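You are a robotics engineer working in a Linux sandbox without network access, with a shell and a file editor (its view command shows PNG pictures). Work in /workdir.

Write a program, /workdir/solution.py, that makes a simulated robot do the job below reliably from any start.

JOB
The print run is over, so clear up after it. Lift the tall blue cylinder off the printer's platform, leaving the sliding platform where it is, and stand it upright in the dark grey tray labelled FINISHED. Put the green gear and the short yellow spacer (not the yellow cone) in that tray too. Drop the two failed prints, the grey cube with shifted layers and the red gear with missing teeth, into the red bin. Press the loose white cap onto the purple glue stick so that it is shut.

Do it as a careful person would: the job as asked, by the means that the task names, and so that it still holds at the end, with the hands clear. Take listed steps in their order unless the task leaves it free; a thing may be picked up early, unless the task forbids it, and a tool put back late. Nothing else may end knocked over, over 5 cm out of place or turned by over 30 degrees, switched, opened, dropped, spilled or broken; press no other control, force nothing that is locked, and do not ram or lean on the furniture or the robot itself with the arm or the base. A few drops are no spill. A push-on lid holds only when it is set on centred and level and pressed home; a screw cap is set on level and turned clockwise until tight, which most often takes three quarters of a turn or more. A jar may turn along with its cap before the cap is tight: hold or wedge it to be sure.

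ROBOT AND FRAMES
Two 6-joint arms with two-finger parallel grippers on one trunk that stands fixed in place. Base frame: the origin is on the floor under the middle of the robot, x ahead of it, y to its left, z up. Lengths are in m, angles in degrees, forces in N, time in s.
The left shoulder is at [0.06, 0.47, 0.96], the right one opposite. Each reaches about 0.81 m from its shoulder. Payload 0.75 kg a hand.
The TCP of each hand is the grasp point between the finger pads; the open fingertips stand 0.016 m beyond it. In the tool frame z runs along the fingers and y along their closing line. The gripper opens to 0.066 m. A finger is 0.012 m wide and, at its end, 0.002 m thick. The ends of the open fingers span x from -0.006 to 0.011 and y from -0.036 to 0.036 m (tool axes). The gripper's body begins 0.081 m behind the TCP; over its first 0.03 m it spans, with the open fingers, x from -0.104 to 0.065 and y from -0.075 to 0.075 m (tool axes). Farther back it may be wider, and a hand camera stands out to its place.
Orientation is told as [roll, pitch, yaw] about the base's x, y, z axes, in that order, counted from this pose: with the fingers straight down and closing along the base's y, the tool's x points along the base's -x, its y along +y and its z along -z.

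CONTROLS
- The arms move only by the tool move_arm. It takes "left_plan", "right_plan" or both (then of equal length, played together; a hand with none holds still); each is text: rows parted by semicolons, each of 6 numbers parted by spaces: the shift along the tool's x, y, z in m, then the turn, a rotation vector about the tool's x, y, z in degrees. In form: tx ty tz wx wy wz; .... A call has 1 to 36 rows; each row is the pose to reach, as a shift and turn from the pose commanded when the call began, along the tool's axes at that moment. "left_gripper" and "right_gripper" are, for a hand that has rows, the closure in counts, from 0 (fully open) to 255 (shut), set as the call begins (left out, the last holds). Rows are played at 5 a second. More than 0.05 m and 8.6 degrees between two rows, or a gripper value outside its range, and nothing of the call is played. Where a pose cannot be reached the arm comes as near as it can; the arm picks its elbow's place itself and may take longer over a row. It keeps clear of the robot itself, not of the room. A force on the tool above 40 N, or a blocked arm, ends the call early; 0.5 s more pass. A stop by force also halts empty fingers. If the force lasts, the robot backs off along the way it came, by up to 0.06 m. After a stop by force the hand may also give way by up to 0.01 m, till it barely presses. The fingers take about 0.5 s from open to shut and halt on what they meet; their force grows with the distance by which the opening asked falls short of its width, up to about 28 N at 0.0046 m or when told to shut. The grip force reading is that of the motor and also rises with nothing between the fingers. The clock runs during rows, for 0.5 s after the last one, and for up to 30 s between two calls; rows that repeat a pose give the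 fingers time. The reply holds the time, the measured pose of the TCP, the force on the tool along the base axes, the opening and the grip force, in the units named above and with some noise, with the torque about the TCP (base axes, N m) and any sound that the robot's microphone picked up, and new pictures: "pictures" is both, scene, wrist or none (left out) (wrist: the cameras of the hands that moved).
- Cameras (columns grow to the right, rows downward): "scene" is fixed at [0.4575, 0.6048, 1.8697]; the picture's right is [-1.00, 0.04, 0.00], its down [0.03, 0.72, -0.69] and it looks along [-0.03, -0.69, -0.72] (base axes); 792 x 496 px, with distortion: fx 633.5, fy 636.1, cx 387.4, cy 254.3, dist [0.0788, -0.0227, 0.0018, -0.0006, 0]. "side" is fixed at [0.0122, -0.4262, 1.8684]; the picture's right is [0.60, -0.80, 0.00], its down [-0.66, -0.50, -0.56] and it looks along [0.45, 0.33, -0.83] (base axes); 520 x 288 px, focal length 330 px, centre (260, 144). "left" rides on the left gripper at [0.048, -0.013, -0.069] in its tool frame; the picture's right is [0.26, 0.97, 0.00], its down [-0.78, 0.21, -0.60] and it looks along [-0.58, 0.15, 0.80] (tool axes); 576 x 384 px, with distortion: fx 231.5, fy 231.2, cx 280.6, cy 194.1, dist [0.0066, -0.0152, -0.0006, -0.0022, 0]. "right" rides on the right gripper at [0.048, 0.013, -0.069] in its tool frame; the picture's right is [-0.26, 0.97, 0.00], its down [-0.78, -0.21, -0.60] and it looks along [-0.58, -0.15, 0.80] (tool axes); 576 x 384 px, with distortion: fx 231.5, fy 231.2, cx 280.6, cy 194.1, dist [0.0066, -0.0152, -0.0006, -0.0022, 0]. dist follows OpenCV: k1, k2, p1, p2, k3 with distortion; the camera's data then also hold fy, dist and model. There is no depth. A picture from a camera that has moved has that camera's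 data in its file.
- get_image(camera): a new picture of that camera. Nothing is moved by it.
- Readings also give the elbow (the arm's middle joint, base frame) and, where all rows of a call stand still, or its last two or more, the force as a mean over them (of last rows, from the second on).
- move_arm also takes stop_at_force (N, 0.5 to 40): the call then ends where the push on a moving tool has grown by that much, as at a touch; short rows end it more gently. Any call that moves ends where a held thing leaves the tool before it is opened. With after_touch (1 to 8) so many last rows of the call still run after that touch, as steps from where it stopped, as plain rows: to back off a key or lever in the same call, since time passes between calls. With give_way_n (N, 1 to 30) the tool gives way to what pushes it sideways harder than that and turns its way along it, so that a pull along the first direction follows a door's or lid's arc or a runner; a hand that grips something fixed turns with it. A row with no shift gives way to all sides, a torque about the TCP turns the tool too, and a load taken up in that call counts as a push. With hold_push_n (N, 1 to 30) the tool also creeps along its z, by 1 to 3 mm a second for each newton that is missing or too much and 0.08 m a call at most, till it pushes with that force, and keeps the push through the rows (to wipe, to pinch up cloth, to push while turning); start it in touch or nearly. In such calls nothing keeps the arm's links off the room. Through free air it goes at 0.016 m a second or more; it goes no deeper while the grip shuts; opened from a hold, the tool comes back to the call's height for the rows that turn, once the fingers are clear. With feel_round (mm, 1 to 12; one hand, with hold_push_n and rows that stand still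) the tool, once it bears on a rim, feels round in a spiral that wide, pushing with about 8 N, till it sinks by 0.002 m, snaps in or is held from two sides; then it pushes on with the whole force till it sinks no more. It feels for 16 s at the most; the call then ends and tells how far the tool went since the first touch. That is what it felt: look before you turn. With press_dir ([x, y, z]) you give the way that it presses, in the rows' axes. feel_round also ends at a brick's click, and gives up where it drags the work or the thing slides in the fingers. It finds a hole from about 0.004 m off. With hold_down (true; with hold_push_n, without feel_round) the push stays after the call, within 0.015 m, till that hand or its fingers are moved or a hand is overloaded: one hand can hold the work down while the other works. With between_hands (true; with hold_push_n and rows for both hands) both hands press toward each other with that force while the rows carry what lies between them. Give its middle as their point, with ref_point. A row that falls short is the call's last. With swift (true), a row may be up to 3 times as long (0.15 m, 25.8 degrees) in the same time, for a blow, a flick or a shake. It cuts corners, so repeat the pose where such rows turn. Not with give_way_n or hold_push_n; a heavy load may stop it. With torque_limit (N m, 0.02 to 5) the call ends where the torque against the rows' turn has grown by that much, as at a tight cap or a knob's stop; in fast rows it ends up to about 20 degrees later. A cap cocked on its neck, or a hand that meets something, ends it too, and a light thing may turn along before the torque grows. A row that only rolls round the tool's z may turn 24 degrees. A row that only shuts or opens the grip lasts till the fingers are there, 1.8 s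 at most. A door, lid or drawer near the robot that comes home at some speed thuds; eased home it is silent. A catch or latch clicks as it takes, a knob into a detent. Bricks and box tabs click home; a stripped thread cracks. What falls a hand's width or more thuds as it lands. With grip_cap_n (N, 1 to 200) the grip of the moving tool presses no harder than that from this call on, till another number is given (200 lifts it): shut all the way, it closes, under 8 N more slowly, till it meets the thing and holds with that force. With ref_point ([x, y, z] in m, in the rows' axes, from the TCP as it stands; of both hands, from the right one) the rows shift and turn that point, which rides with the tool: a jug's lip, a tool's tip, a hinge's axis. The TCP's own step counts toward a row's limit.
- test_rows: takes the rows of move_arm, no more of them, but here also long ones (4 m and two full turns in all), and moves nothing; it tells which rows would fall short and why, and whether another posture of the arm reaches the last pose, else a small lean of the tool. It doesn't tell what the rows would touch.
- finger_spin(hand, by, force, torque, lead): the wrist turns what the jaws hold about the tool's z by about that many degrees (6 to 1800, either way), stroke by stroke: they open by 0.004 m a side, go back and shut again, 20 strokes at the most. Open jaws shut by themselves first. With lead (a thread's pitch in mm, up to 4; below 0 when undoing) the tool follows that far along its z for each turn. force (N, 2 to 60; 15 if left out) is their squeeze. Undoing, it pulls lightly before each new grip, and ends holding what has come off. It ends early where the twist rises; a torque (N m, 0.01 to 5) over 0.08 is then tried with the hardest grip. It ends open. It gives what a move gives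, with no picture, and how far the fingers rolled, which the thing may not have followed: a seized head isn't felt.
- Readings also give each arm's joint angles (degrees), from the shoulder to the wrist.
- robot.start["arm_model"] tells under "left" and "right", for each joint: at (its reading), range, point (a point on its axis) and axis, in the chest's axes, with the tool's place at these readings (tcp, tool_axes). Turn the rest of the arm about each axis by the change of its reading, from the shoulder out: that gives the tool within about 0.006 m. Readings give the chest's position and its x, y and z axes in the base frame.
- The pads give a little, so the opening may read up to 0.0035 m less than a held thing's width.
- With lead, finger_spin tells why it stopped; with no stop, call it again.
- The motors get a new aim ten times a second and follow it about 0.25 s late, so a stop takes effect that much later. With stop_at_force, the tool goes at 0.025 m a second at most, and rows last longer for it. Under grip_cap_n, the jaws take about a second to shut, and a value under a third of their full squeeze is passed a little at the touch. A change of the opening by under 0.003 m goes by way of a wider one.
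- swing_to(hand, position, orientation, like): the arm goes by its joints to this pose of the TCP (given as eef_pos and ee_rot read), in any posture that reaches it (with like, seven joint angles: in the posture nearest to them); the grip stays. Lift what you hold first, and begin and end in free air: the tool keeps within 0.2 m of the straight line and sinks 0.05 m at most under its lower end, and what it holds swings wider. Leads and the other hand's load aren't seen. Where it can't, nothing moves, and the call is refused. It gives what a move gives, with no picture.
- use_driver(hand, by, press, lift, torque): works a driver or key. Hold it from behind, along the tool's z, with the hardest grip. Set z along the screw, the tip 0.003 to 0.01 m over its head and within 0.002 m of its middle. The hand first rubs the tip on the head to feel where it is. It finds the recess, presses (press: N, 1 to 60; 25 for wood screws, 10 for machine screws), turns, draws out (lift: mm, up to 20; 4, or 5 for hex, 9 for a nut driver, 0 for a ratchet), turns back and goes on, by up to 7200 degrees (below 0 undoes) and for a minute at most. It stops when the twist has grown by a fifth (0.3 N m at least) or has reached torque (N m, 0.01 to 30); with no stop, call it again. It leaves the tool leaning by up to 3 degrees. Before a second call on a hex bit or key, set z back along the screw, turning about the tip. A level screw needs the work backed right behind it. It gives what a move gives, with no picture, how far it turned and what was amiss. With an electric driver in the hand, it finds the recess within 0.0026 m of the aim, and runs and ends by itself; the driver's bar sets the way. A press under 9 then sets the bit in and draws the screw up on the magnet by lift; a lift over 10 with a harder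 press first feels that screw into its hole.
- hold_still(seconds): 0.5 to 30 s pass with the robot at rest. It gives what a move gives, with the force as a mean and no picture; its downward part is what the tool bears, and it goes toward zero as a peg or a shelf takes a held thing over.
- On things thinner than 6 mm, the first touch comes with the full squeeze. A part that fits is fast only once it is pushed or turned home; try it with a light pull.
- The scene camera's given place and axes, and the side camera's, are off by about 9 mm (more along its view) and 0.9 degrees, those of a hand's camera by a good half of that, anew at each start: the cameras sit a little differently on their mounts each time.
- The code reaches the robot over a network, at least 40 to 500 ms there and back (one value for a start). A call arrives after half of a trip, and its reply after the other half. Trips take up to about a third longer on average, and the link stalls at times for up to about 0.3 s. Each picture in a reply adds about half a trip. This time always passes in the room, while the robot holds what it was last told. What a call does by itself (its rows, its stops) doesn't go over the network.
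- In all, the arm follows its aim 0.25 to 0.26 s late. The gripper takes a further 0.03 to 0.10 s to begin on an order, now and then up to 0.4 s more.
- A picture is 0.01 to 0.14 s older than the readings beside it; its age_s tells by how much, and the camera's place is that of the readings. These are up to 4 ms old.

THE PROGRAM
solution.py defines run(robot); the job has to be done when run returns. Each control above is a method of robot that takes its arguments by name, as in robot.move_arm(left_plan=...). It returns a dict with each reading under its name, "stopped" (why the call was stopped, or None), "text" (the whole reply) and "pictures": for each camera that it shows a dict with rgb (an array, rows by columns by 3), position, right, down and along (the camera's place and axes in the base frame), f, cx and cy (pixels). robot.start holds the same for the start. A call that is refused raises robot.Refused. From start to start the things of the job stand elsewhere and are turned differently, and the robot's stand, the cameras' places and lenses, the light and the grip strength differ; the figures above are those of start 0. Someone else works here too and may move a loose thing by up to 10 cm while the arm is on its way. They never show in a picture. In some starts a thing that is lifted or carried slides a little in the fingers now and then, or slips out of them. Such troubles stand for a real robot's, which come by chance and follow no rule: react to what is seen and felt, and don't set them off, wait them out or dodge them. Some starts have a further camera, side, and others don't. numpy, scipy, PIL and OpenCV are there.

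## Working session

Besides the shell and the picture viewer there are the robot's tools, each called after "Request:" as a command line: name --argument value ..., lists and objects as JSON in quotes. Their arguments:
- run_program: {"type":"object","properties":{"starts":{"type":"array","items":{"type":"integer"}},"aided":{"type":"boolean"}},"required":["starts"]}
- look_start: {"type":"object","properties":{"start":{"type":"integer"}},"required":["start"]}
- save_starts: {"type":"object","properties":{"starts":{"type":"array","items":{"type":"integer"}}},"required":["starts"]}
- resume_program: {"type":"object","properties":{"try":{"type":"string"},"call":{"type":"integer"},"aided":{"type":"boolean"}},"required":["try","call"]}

Start 0 reads:
clock: 0.0
left_eef_pos: [0.3006, 0.4705, 1.1579]
left_ee_rot: [0.0, 0.4, -0.1]
left_wrist_force: [0.3, -0.2, -1.4]
left_wrist_torque: [0.01, 0.02, -0.01]
left_finger_gap: 0.0659
left_grasp_force: 0.1
left_joint angles: [-0.1, -19.3, 0.0, 90.9, 0.0, 108.8, -0.2]
left_elbow: [0.017, 0.4699, 1.263]
right_eef_pos: [0.3008, -0.4697, 1.1586]
right_ee_rot: [0.1, 0.3, 0.0]
right_wrist_force: [-0.8, -1.3, 0.7]
right_wrist_torque: [0.01, 0.08, -0.01]
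right_finger_gap: 0.0659
right_grasp_force: 0.1
right_joint angles: [0.0, -19.2, 0.0, 90.7, 0.1, 108.9, 0.0]
right_elbow: [0.0181, -0.4701, 1.263]
chest position: [-0.0001, -0.0, 0.96]
chest axes: [[1.0, 0.0, 0.0], [0.0, 1.0, 0.0], [0.0, 0.0, 1.0]]
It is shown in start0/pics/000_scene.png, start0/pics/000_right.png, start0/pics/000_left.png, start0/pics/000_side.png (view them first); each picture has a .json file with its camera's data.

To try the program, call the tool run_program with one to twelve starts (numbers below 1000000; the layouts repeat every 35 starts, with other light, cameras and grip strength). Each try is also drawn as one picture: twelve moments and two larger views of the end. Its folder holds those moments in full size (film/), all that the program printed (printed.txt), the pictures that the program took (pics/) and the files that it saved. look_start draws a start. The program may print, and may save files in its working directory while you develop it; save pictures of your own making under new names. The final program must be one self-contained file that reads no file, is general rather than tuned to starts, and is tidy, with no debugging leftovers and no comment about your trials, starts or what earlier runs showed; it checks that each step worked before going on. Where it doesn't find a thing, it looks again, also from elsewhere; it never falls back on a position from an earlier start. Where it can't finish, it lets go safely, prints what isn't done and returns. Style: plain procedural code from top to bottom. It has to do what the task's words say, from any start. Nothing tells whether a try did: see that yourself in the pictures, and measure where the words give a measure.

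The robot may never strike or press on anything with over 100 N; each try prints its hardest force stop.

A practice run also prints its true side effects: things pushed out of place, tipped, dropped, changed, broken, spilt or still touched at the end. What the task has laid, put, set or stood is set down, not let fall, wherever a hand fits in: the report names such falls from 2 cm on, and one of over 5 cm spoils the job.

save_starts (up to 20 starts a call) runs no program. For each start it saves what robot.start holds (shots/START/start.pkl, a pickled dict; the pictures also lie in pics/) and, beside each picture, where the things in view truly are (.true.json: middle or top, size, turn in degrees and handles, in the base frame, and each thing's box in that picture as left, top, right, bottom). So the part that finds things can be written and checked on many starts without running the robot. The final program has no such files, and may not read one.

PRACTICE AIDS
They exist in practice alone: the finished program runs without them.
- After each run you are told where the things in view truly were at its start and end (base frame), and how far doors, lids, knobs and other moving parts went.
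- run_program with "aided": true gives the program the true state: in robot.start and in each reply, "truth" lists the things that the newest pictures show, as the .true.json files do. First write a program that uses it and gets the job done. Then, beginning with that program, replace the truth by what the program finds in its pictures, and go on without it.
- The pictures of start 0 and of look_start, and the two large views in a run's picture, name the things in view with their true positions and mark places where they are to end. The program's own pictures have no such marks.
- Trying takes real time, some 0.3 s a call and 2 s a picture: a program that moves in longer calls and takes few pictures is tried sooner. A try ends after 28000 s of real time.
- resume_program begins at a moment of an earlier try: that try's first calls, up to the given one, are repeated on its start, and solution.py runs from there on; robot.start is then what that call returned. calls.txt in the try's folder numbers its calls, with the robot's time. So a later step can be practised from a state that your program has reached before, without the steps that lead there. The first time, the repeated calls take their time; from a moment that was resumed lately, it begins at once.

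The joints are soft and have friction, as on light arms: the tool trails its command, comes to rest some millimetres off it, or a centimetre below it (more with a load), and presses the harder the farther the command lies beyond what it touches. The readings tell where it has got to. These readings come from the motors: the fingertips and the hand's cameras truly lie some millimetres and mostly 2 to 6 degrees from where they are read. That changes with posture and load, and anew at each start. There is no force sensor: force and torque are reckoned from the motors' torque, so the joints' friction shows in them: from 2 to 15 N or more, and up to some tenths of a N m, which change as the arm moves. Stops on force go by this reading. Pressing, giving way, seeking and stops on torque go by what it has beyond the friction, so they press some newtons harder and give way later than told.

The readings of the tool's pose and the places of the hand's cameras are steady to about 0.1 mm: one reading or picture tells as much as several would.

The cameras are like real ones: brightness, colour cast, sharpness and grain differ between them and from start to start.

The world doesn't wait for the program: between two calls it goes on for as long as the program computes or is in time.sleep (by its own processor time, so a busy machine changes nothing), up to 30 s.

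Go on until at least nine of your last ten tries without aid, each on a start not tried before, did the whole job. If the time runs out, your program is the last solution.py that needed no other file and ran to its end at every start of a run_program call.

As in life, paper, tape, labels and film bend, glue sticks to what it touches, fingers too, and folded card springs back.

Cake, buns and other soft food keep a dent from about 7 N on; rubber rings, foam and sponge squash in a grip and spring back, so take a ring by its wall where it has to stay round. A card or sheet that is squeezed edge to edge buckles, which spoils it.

```bash
cd /workdir; ls -laR . | head -50; cat start0/pics/*.json; nproc; free -g; python3 -c "import cv2, scipy, numpy; print(cv2.__version__, scipy.__version__, numpy.__version__)"; pip list 2>/dev/null
```

```text
.:
total 16
drwxr-xr-x  4 agent agent 4096 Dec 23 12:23 .
drwxr-xr-x 22 root  root  4096 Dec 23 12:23 ..
drwxr-xr-x  2 agent agent 4096 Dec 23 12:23 pics
drwxr-xr-x  3 agent agent 4096 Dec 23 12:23 start0

./pics:
total 8
drwxr-xr-x 2 agent agent 4096 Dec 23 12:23 .
drwxr-xr-x 4 agent agent 4096 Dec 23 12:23 ..

./start0:
total 12
drwxr-xr-x 3 agent agent 4096 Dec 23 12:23 .
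drwxr-xr-x 4 agent agent 4096 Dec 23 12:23 ..
drwxr-xr-x 2 agent agent 4096 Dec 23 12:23 pics

./start0/pics:
total 1372
drwxr-xr-x 2 agent agent   4096 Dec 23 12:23 .
drwxr-xr-x 3 agent agent   4096 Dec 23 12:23 ..
-rw-r--r-- 1 agent agent    275 Jan  1  1970 000_left.json
-rw-r--r-- 1 agent agent 314301 Jan  1  1970 000_left.png
-rw-r--r-- 1 agent agent    280 Jan  1  1970 000_right.json
-rw-r--r-- 1 agent agent 237876 Jan  1  1970 000_right.png
-rw-r--r-- 1 agent agent    276 Jan  1  1970 000_scene.json
-rw-r--r-- 1 agent agent 549706 Jan  1  1970 000_scene.png
-rw-r--r-- 1 agent agent    198 Jan  1  1970 000_side.json
-rw-r--r-- 1 agent agent 269367 Jan  1  1970 000_side.png
{"position": [0.253, 0.4573, 1.228], "right": [-0.2538, 0.9673, 0.001], "down": [0.7809, 0.2043, 0.5903], "along": [0.5708, 0.1506, -0.8072], "f": 231.5, "cx": 280.6, "cy": 194.1, "fy": 231.2, "dist": [0.0066, -0.0152, -0.0006, -0.0022, 0], "model": "radial", "age_s": 0.028}{"position": [0.254, -0.4571, 1.2273], "right": [0.2574, 0.9663, -0.0003], "down": [0.7794, -0.2074, 0.5912], "along": [0.5712, -0.1525, -0.8066], "f": 231.5, "cx": 280.6, "cy": 194.1, "fy": 231.2, "dist": [0.0066, -0.0152, -0.0006, -0.0022, 0], "model": "radial", "age_s": 0.015}{"position": [0.4575, 0.6048, 1.8697], "right": [-0.9992, 0.0395, 0.0], "down": [0.0285, 0.7205, -0.6929], "along": [-0.0273, -0.6924, -0.721], "f": 633.5, "cx": 387.4, "cy": 254.3, "fy": 636.1, "dist": [0.0788, -0.0227, 0.0018, -0.0006, 0], "model": "radial", "age_s": 0.092}{"position": [0.0122, -0.4262, 1.8684], "right": [0.598, -0.8015, 0.0], "down": [-0.6645, -0.4958, -0.5591], "along": [0.4481, 0.3344, -0.8291], "f": 329.8, "cx": 260.0, "cy": 144.0, "age_s": 0.105}2
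               total        used        free      shared  buff/cache   available
Mem:               3           0           3           0           0           3
Swap:              0           0           0
4.12.0 1.16.1 2.3.5
```

View /workdir/start0/pics/000_scene.png

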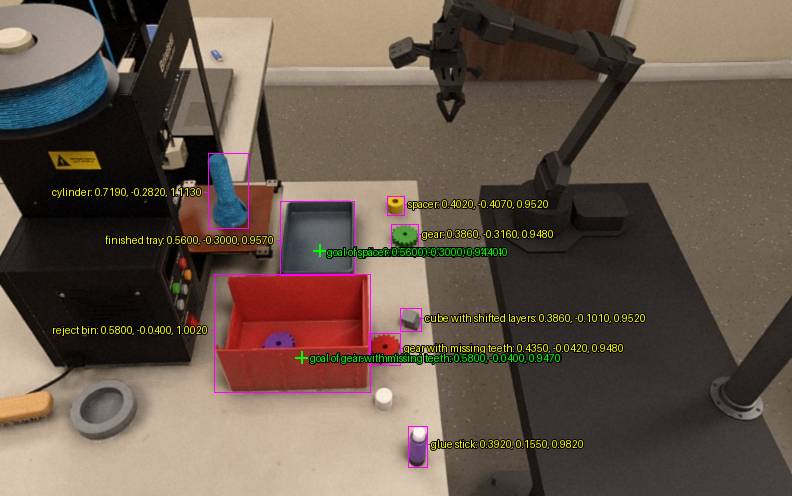

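View /workdir/start0/pics/000_right.png

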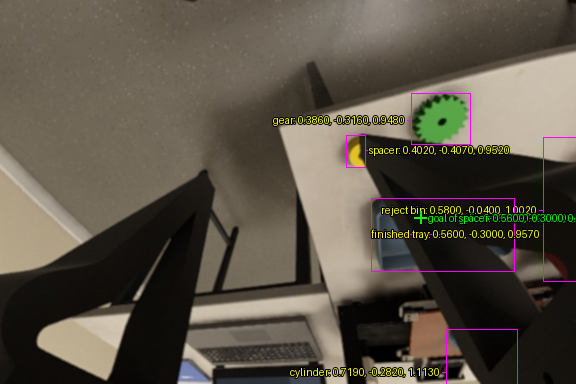

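View /workdir/start0/pics/000_left.png

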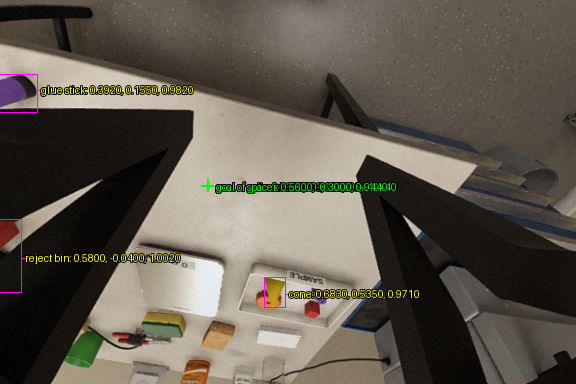

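View /workdir/start0/pics/000_side.png

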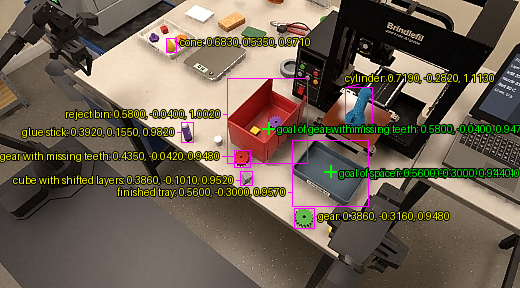

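Request:
save_starts --starts '[0,1,2,3,4,5,6,7,8,9,10,11,12,13,14,15,16,17,18,19]'

```text
shots/0: start.pkl, pics/000_scene.true.json, pics/000_right.true.json, pics/000_left.true.json, pics/000_side.true.json
shots/1: start.pkl, pics/000_scene.true.json, pics/000_right.true.json, pics/000_left.true.json, pics/000_side.true.json
shots/2: start.pkl, pics/000_scene.true.json, pics/000_right.true.json, pics/000_left.true.json, pics/000_side.true.json
shots/3: start.pkl, pics/000_scene.true.json, pics/000_right.true.json, pics/000_left.true.json, pics/000_side.true.json
shots/4: start.pkl, pics/000_scene.true.json, pics/000_right.true.json, pics/000_left.true.json, pics/000_side.true.json
shots/5: start.pkl, pics/000_scene.true.json, pics/000_right.true.json, pics/000_left.true.json, pics/000_side.true.json
shots/6: start.pkl, pics/000_scene.true.json, pics/000_right.true.json, pics/000_left.true.json, pics/000_side.true.json
shots/7: start.pkl, pics/000_scene.true.json, pics/000_right.true.json, pics/000_left.true.json, pics/000_side.true.json
shots/8: start.pkl, pics/000_scene.true.json, pics/000_right.true.json, pics/000_left.true.json, pics/000_side.true.json
shots/9: start.pkl, pics/000_scene.true.json, pics/000_right.true.json, pics/000_left.true.json, pics/000_side.true.json
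shots/10: start.pkl, pics/000_scene.true.json, pics/000_right.true.json, pics/000_left.true.json, pics/000_side.true.json
shots/11: start.pkl, pics/000_scene.true.json, pics/000_right.true.json, pics/000_left.true.json, pics/000_side.true.json
shots/12: start.pkl, pics/000_scene.true.json, pics/000_right.true.json, pics/000_left.true.json, pics/000_side.true.json
shots/13: start.pkl, pics/000_scene.true.json, pics/000_right.true.json, pics/000_left.true.json, pics/000_side.true.json
shots/14: start.pkl, pics/000_scene.true.json, pics/000_right.true.json, pics/000_left.true.json, pics/000_side.true.json
shots/15: start.pkl, pics/000_scene.true.json, pics/000_right.true.json, pics/000_left.true.json, pics/000_side.true.json
shots/16: start.pkl, pics/000_scene.true.json, pics/000_right.true.json, pics/000_left.true.json, pics/000_side.true.json
shots/17: start.pkl, pics/000_scene.true.json, pics/000_right.true.json, pics/000_left.true.json, pics/000_side.true.json
shots/18: start.pkl, pics/000_scene.true.json, pics/000_right.true.json, pics/000_left.true.json, pics/000_side.true.json
shots/19: start.pkl, pics/000_scene.true.json, pics/000_right.true.json, pics/000_left.true.json, pics/000_side.true.json
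```

```bash
cd /workdir; ls -R shots/0; for c in scene right left side; do echo $c; cat shots/0/pics/000_$c.true.json; echo; done; python3 -c "
import pickle
s=pickle.load(open('shots/0/start.pkl','rb'))
for k,v in s.items():
    if k=='pictures':
        for c,p in v.items(): print(c,{a:(b if a!='rgb' else b.shape) for a,b in p.items()})
    else: print(k,repr(v))
"
```

```text
shots/0:
pics
start.pkl

shots/0/pics:
000_left.json
000_left.png
000_left.true.json
000_right.json
000_right.png
000_right.true.json
000_scene.json
000_scene.png
000_scene.true.json
000_side.json
000_side.png
000_side.true.json
scene
{"time_s": 0.0, "things": [{"name": "cylinder", "centre": [0.719, -0.282, 1.113], "size": [0.063, 0.063, 0.138], "yaw": 90.0, "tilt": 0, "foot_top_z": [1.044, 1.182], "box": [208, 153, 248, 228]}, {"name": "finished tray", "top": [0.56, -0.3, 0.944], "size": [0.184, 0.124], "yaw": 90.0}, {"name": "cube with shifted layers", "centre": [0.386, -0.101, 0.952], "size": [0.033, 0.027, 0.025], "yaw": -23.0, "tilt": 0, "foot_top_z": [0.94, 0.965], "box": [400, 308, 421, 331]}, {"name": "reject bin", "centre": [0.58, -0.04, 1.002], "size": [0.15, 0.235, 0.125], "yaw": 90.0, "tilt": 0, "foot_top_z": [0.94, 1.065], "handles": [[0.694, -0.04, 1.005]], "box": [214, 274, 370, 392]}, {"name": "gear with missing teeth", "centre": [0.435, -0.042, 0.948], "size": [0.055, 0.055, 0.016], "yaw": 90.0, "tilt": 0, "foot_top_z": [0.94, 0.956], "box": [369, 333, 400, 365]}, {"name": "gear", "centre": [0.386, -0.316, 0.948], "size": [0.054, 0.053, 0.016], "yaw": 121.0, "tilt": 0, "foot_top_z": [0.94, 0.956], "box": [391, 224, 418, 249]}, {"name": "spacer", "centre": [0.402, -0.407, 0.952], "size": [0.034, 0.032, 0.024], "yaw": 166.0, "tilt": 0, "foot_top_z": [0.94, 0.964], "box": [387, 196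, 404, 215]}, {"name": "glue stick", "centre": [0.392, 0.155, 0.982], "size": [0.027, 0.027, 0.085], "yaw": 34.0, "tilt": 0, "foot_top_z": [0.94, 1.025], "box": [408, 426, 427, 467]}, {"name": "finished tray", "centre": [0.56, -0.3, 0.957], "size": [0.2, 0.14, 0.035], "yaw": 90.0, "tilt": 0, "foot_top_z": [0.94, 0.975], "box": [280, 201, 354, 275]}, {"name": "cone", "centre": [0.683, 0.535, 0.971], "size": [0.044, 0.044, 0.055], "yaw": 136.0, "tilt": 0, "foot_top_z": [0.944, 0.999]}]}
right
{"time_s": 0.0, "things": [{"name": "cylinder", "centre": [0.719, -0.282, 1.113], "size": [0.063, 0.063, 0.138], "yaw": 90.0, "tilt": 0, "foot_top_z": [1.044, 1.182], "box": [446, 329, 517, 419]}, {"name": "finished tray", "top": [0.56, -0.3, 0.944], "size": [0.184, 0.124], "yaw": 90.0}, {"name": "cube with shifted layers", "centre": [0.386, -0.101, 0.952], "size": [0.033, 0.027, 0.025], "yaw": -23.0, "tilt": 0, "foot_top_z": [0.94, 0.965]}, {"name": "reject bin", "centre": [0.58, -0.04, 1.002], "size": [0.15, 0.235, 0.125], "yaw": 90.0, "tilt": 0, "foot_top_z": [0.94, 1.065], "handles": [[0.694, -0.04, 1.005]], "box": [543, 137, 602, 281]}, {"name": "gear with missing teeth", "centre": [0.435, -0.042, 0.948], "size": [0.055, 0.055, 0.016], "yaw": 90.0, "tilt": 0, "foot_top_z": [0.94, 0.956]}, {"name": "gear", "centre": [0.386, -0.316, 0.948], "size": [0.054, 0.053, 0.016], "yaw": 121.0, "tilt": 0, "foot_top_z": [0.94, 0.956], "box": [411, 93, 470, 144]}, {"name": "spacer", "centre": [0.402, -0.407, 0.952], "size": [0.034, 0.032, 0.024], "yaw": 166.0, "tilt": 0, "foot_top_z": [0.94, 0.964], "box": [346, 135, 365, 167]}, {"name": "glue stick", "centre": [0.392, 0.155, 0.982], "size": [0.027, 0.027, 0.085], "yaw": 34.0, "tilt": 0, "foot_top_z": [0.94, 1.025]}, {"name": "finished tray",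 "centre": [0.56, -0.3, 0.957], "size": [0.2, 0.14, 0.035], "yaw": 90.0, "tilt": 0, "foot_top_z": [0.94, 0.975], "box": [371, 198, 514, 271]}, {"name": "cone", "centre": [0.683, 0.535, 0.971], "size": [0.044, 0.044, 0.055], "yaw": 136.0, "tilt": 0, "foot_top_z": [0.944, 0.999]}]}
left
{"time_s": 0.0, "things": [{"name": "cylinder", "centre": [0.719, -0.282, 1.113], "size": [0.063, 0.063, 0.138], "yaw": 90.0, "tilt": 0, "foot_top_z": [1.044, 1.182]}, {"name": "finished tray", "top": [0.56, -0.3, 0.944], "size": [0.184, 0.124], "yaw": 90.0}, {"name": "cube with shifted layers", "centre": [0.386, -0.101, 0.952], "size": [0.033, 0.027, 0.025], "yaw": -23.0, "tilt": 0, "foot_top_z": [0.94, 0.965]}, {"name": "reject bin", "centre": [0.58, -0.04, 1.002], "size": [0.15, 0.235, 0.125], "yaw": 90.0, "tilt": 0, "foot_top_z": [0.94, 1.065], "handles": [[0.694, -0.04, 1.005]], "box": [-49, 219, 21, 292]}, {"name": "gear with missing teeth", "centre": [0.435, -0.042, 0.948], "size": [0.055, 0.055, 0.016], "yaw": 90.0, "tilt": 0, "foot_top_z": [0.94, 0.956]}, {"name": "gear", "centre": [0.386, -0.316, 0.948], "size": [0.054, 0.053, 0.016], "yaw": 121.0, "tilt": 0, "foot_top_z": [0.94, 0.956]}, {"name": "spacer", "centre": [0.402, -0.407, 0.952], "size": [0.034, 0.032, 0.024], "yaw": 166.0, "tilt": 0, "foot_top_z": [0.94, 0.964]}, {"name": "glue stick", "centre": [0.392, 0.155, 0.982], "size": [0.027, 0.027, 0.085], "yaw": 34.0, "tilt": 0, "foot_top_z": [0.94, 1.025], "box": [-46, 74, 37, 112]}, {"name": "finished tray", "centre": [0.56, -0.3, 0.957], "size": [0.2, 0.14, 0.035], "yaw": 90.0, "tilt": 0, "foot_top_z": [0.94, 0.975]}, {"name": "cone", "centre": [0.683, 0.535, 0.971], "size": [0.044, 0.044, 0.055], "yaw": 136.0, "tilt": 0, "foot_top_z": [0.944, 0.999], "box": [264, 277, 285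, 307]}]}
side
{"time_s": 0.0, "things": [{"name": "cylinder", "centre": [0.719, -0.282, 1.113], "size": [0.063, 0.063, 0.138], "yaw": 90.0, "tilt": 0, "foot_top_z": [1.044, 1.182], "box": [345, 87, 372, 128]}, {"name": "finished tray", "top": [0.56, -0.3, 0.944], "size": [0.184, 0.124], "yaw": 90.0}, {"name": "cube with shifted layers", "centre": [0.386, -0.101, 0.952], "size": [0.033, 0.027, 0.025], "yaw": -23.0, "tilt": 0, "foot_top_z": [0.94, 0.965], "box": [240, 171, 252, 185]}, {"name": "reject bin", "centre": [0.58, -0.04, 1.002], "size": [0.15, 0.235, 0.125], "yaw": 90.0, "tilt": 0, "foot_top_z": [0.94, 1.065], "handles": [[0.694, -0.04, 1.005]], "box": [227, 78, 307, 163]}, {"name": "gear with missing teeth", "centre": [0.435, -0.042, 0.948], "size": [0.055, 0.055, 0.016], "yaw": 90.0, "tilt": 0, "foot_top_z": [0.94, 0.956], "box": [234, 150, 250, 167]}, {"name": "gear", "centre": [0.386, -0.316, 0.948], "size": [0.054, 0.053, 0.016], "yaw": 121.0, "tilt": 0, "foot_top_z": [0.94, 0.956], "box": [294, 208, 314, 228]}, {"name": "spacer", "centre": [0.402, -0.407, 0.952], "size": [0.034, 0.032, 0.024], "yaw": 166.0, "tilt": 0, "foot_top_z": [0.94, 0.964]}, {"name": "glue stick", "centre": [0.392, 0.155, 0.982], "size": [0.027, 0.027, 0.085], "yaw": 34.0, "tilt": 0, "foot_top_z": [0.94, 1.025], "box": [181, 122, 193, 142]}, {"name": "finished tray", "centre": [0.56, -0.3, 0.957], "size": [0.2, 0.14, 0.035], "yaw": 90.0, "tilt": 0, "foot_top_z": [0.94, 0.975], "box": [292, 140, 368, 206]}, {"name": "cone", "centre": [0.683, 0.535, 0.971], "size": [0.044, 0.044, 0.055], "yaw": 136.0, "tilt": 0, "foot_top_z": [0.944, 0.999], "box": [166, 38, 176, 52]}]}
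stopped None
text 'clock: 0.0\nleft_eef_pos: [0.3006, 0.4705, 1.1579]\nleft_ee_rot: [0.0, 0.4, -0.1]\nleft_wrist_force: [0.3, -0.2, -1.4]\nleft_wrist_torque: [0.01, 0.02, -0.01]\nleft_finger_gap: 0.0659\nleft_grasp_force: 0.1\nleft_joint angles: [-0.1, -19.3, 0.0, 90.9, 0.0, 108.8, -0.2]\nleft_elbow: [0.017, 0.4699, 1.263]\nright_eef_pos: [0.3008, -0.4697, 1.1586]\nright_ee_rot: [0.1, 0.3, 0.0]\nright_wrist_force: [-0.8, -1.3, 0.7]\nright_wrist_torque: [0.01, 0.08, -0.01]\nright_finger_gap: 0.0659\nright_grasp_force: 0.1\nright_joint angles: [0.0, -19.2, 0.0, 90.7, 0.1, 108.9, 0.0]\nright_elbow: [0.0181, -0.4701, 1.263]\nchest position: [-0.0001, -0.0, 0.96]\nchest axes: [[1.0, 0.0, 0.0], [0.0, 1.0, 0.0], [0.0, 0.0, 1.0]]'
clock 0.0
left_eef_pos [0.3006, 0.4705, 1.1579]
left_ee_rot [0.0, 0.4, -0.1]
left_wrist_force [0.3, -0.2, -1.4]
left_wrist_torque [0.01, 0.02, -0.01]
left_finger_gap 0.0659
left_grasp_force 0.1
left_joint angles [-0.1, -19.3, 0.0, 90.9, 0.0, 108.8, -0.2]
left_elbow [0.017, 0.4699, 1.263]
right_eef_pos [0.3008, -0.4697, 1.1586]
right_ee_rot [0.1, 0.3, 0.0]
right_wrist_force [-0.8, -1.3, 0.7]
right_wrist_torque [0.01, 0.08, -0.01]
right_finger_gap 0.0659
right_grasp_force 0.1
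right_joint angles [0.0, -19.2, 0.0, 90.7, 0.1, 108.9, 0.0]
right_elbow [0.0181, -0.4701, 1.263]
chest position [-0.0001, -0.0, 0.96]
chest axes [[1.0, 0.0, 0.0], [0.0, 1.0, 0.0], [0.0, 0.0, 1.0]]
scene {'position': array([0.4575, 0.6048, 1.8697]), 'right': array([-0.9992,  0.0395,  0.    ]), 'down': array([ 0.0285,  0.7205, -0.6929]), 'along': array([-0.0273, -0.6924, -0.721 ]), 'f': 633.5, 'cx': 387.4, 'cy': 254.3, 'fy': 636.1, 'dist': array([ 0.0788, -0.0227,  0.0018, -0.0006,  0.    ]), 'model': 'radial', 'age_s': 0.092, 'rgb': (496, 792, 3)}
right {'position': array([ 0.254 , -0.4571,  1.2273]), 'right': array([ 2.574e-01,  9.663e-01, -3.000e-04]), 'down': array([ 0.7794, -0.2074,  0.5912]), 'along': array([ 0.5712, -0.1525, -0.8066]), 'f': 231.5, 'cx': 280.6, 'cy': 194.1, 'fy': 231.2, 'dist': array([ 0.0066, -0.0152, -0.0006, -0.0022,  0.    ]), 'model': 'radial', 'age_s': 0.015, 'rgb': (384, 576, 3)}
left {'position': array([0.253 , 0.4573, 1.228 ]), 'right': array([-0.2538,  0.9673,  0.001 ]), 'down': array([0.7809, 0.2043, 0.5903]), 'along': array([ 0.5708,  0.1506, -0.8072]), 'f': 231.5, 'cx': 280.6, 'cy': 194.1, 'fy': 231.2, 'dist': array([ 0.0066, -0.0152, -0.0006, -0.0022,  0.    ]), 'model': 'radial', 'age_s': 0.028, 'rgb': (384, 576, 3)}
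side {'position': array([ 0.0122, -0.4262,  1.8684]), 'right': array([ 0.598 , -0.8015,  0.    ]), 'down': array([-0.6645, -0.4958, -0.5591]), 'along': array([ 0.4481,  0.3344, -0.8291]), 'f': 329.8, 'cx': 260.0, 'cy': 144.0, 'age_s': 0.105, 'rgb': (288, 520, 3)}
arm_model {'left': {'at': [-0.09, -19.28, 0.0, 90.86, 0.04, 108.83, -0.2], 'range': [[-175.0, 175.0], [-104.0, 70.0], [0.0, 0.0], [2.0, 178.0], [-175.0, 175.0], [-105.0, 126.0], [-175.0, 175.0]], 'point': [[0.06, 0.47, -0.048], [0.06, 0.47, 0.0], [0.06, 0.47, 0.0], [0.0172, 0.4699, 0.3028], [0.2069, 0.4702, 0.366], [0.3018, 0.4704, 0.3976], [0.3011, 0.4703, 0.2929]], 'axis': [[0.0, 0.0, -1.0], [-0.0017, 1.0, 0.0], [0.0, 0.0, 0.0], [-0.0017, 1.0, 0.0], [-0.9488, -0.0016, -0.3159], [-0.0014, 1.0, -0.0006], [0.0073, 0.0006, 1.0]], 'slides': [False, False, False, False, False, False, False], 'tcp': [0.3004, 0.4703, 0.1979], 'tool_axes': [[-1.0, 0.0012, 0.0065], [0.0012, 1.0, -0.0006], [-0.0065, -0.0006, -1.0]]}, 'right': {'at': [-0.01, -19.21, 0.0, 90.71, 0.11, 108.86, 0.02], 'range': [[-175.0, 175.0], [-104.0, 70.0], [0.0, 0.0], [2.0, 178.0], [-175.0, 175.0], [-105.0, 126.0], [-175.0, 175.0]], 'point': [[0.06, -0.47, -0.0481], [0.06, -0.47, 0.0], [0.06, -0.47, 0.0], [0.0175, -0.47, 0.3029], [0.2072, -0.47, 0.3664], [0.302, -0.47, 0.3981], [0.3013, -0.4699, 0.2934]], 'axis': [[0.0, 0.0, 1.0], [0.0002, 1.0, 0.0], [0.0, 0.0, 0.0], [0.0002, 1.0, 0.0], [0.9483, -0.0002, 0.3174], [-0.0004, 1.0, 0.0018], [-0.0062, 0.0018, -1.0]], 'slides': [False, False, False, False, False, False, False], 'tcp': [0.3008, -0.4697, 0.1984], 'tool_axes': [[-1.0, 0.0006, 0.0054], [0.0007, 1.0, 0.0018], [-0.0054, 0.0018, -1.0]]}}
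```

Request:
save_starts --starts '[20,21,22,23,24,25,26,27,28,29,30,31,32,33,34,35,36,37,38,39]'

```text
shots/20: start.pkl, pics/000_scene.true.json, pics/000_right.true.json, pics/000_left.true.json, pics/000_side.true.json
shots/21: start.pkl, pics/000_scene.true.json, pics/000_right.true.json, pics/000_left.true.json, pics/000_side.true.json
shots/22: start.pkl, pics/000_scene.true.json, pics/000_right.true.json, pics/000_left.true.json, pics/000_side.true.json
shots/23: start.pkl, pics/000_scene.true.json, pics/000_right.true.json, pics/000_left.true.json, pics/000_side.true.json
shots/24: start.pkl, pics/000_scene.true.json, pics/000_right.true.json, pics/000_left.true.json, pics/000_side.true.json
shots/25: start.pkl, pics/000_scene.true.json, pics/000_right.true.json, pics/000_left.true.json, pics/000_side.true.json
shots/26: start.pkl, pics/000_scene.true.json, pics/000_right.true.json, pics/000_left.true.json, pics/000_side.true.json
shots/27: start.pkl, pics/000_scene.true.json, pics/000_right.true.json, pics/000_left.true.json, pics/000_side.true.json
shots/28: start.pkl, pics/000_scene.true.json, pics/000_right.true.json, pics/000_left.true.json, pics/000_side.true.json
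shots/29: start.pkl, pics/000_scene.true.json, pics/000_right.true.json, pics/000_left.true.json, pics/000_side.true.json
shots/30: start.pkl, pics/000_scene.true.json, pics/000_right.true.json, pics/000_left.true.json, pics/000_side.true.json
shots/31: start.pkl, pics/000_scene.true.json, pics/000_right.true.json, pics/000_left.true.json, pics/000_side.true.json
shots/32: start.pkl, pics/000_scene.true.json, pics/000_right.true.json, pics/000_left.true.json, pics/000_side.true.json
shots/33: start.pkl, pics/000_scene.true.json, pics/000_right.true.json, pics/000_left.true.json, pics/000_side.true.json
shots/34: start.pkl, pics/000_scene.true.json, pics/000_right.true.json, pics/000_left.true.json, pics/000_side.true.json
shots/35: start.pkl, pics/000_scene.true.json, pics/000_right.true.json, pics/000_left.true.json, pics/000_side.true.json
shots/36: start.pkl, pics/000_scene.true.json, pics/000_right.true.json, pics/000_left.true.json, pics/000_side.true.json
shots/37: start.pkl, pics/000_scene.true.json, pics/000_right.true.json, pics/000_left.true.json, pics/000_side.true.json
shots/38: start.pkl, pics/000_scene.true.json, pics/000_right.true.json, pics/000_left.true.json, pics/000_side.true.json
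shots/39: start.pkl, pics/000_scene.true.json, pics/000_right.true.json, pics/000_left.true.json, pics/000_side.true.json
```

```bash
cd /workdir; mkdir -p tools view; cat > tools/summ.py <<'E'
import pickle,json,glob,numpy as np,os
for n in sorted(int(x) for x in os.listdir('shots')):
    s=pickle.load(open(f'shots/{n}/start.pkl','rb'))
    t=json.load(open(f'shots/{n}/pics/000_scene.true.json'))['things']
    print(n,list(s['pictures']),s['pictures']['scene']['position'],s['pictures']['scene']['along'],s['pictures']['scene']['f'],s['pictures']['scene']['rgb'].shape,s['left_eef_pos'],s['right_eef_pos'],s['chest position'])
    print('    ',' | '.join(f"{x['name'][:8]} {x['centre']} y{x['yaw']:.0f}" for x in t if 'centre' in x))
E
python3 tools/summ.py
```

```text
0 ['scene', 'right', 'left', 'side'] [0.4575 0.6048 1.8697] [-0.0273 -0.6924 -0.721 ] 633.5 (496, 792, 3) [0.3006, 0.4705, 1.1579] [0.3008, -0.4697, 1.1586] [-0.0001, -0.0, 0.96]
     cylinder [0.719, -0.282, 1.113] y90 | cube wit [0.386, -0.101, 0.952] y-23 | reject b [0.58, -0.04, 1.002] y90 | gear wit [0.435, -0.042, 0.948] y90 | gear [0.386, -0.316, 0.948] y121 | spacer [0.402, -0.407, 0.952] y166 | glue sti [0.392, 0.155, 0.982] y34 | finished [0.56, -0.3, 0.957] y90 | cone [0.683, 0.535, 0.971] y136
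1 ['scene', 'right', 'left', 'side'] [0.2899 0.7329 2.1883] [ 0.0253 -0.5723 -0.8197] 665.6 (496, 792, 3) [0.3007, 0.4699, 1.1577] [0.3003, -0.4703, 1.1582] [0.0, -0.0, 0.9599]Traceback (most recent call last):
  File "/workdir/tools/summ.py", line 6, in <module>
    print('    ',' | '.join(f"{x['name'][:8]} {x['centre']} y{x['yaw']:.0f}" for x in t if 'centre' in x))
                 ~~~~~~~~~~^^^^^^^^^^^^^^^^^^^^^^^^^^^^^^^^^^^^^^^^^^^^^^^^^^^^^^^^^^^^^^^^^^^^^^^^^^^^^^
  File "/workdir/tools/summ.py", line 6, in <genexpr>
    print('    ',' | '.join(f"{x['name'][:8]} {x['centre']} y{x['yaw']:.0f}" for x in t if 'centre' in x))
                                                              ~^^^^^^^
KeyError: 'yaw'
```

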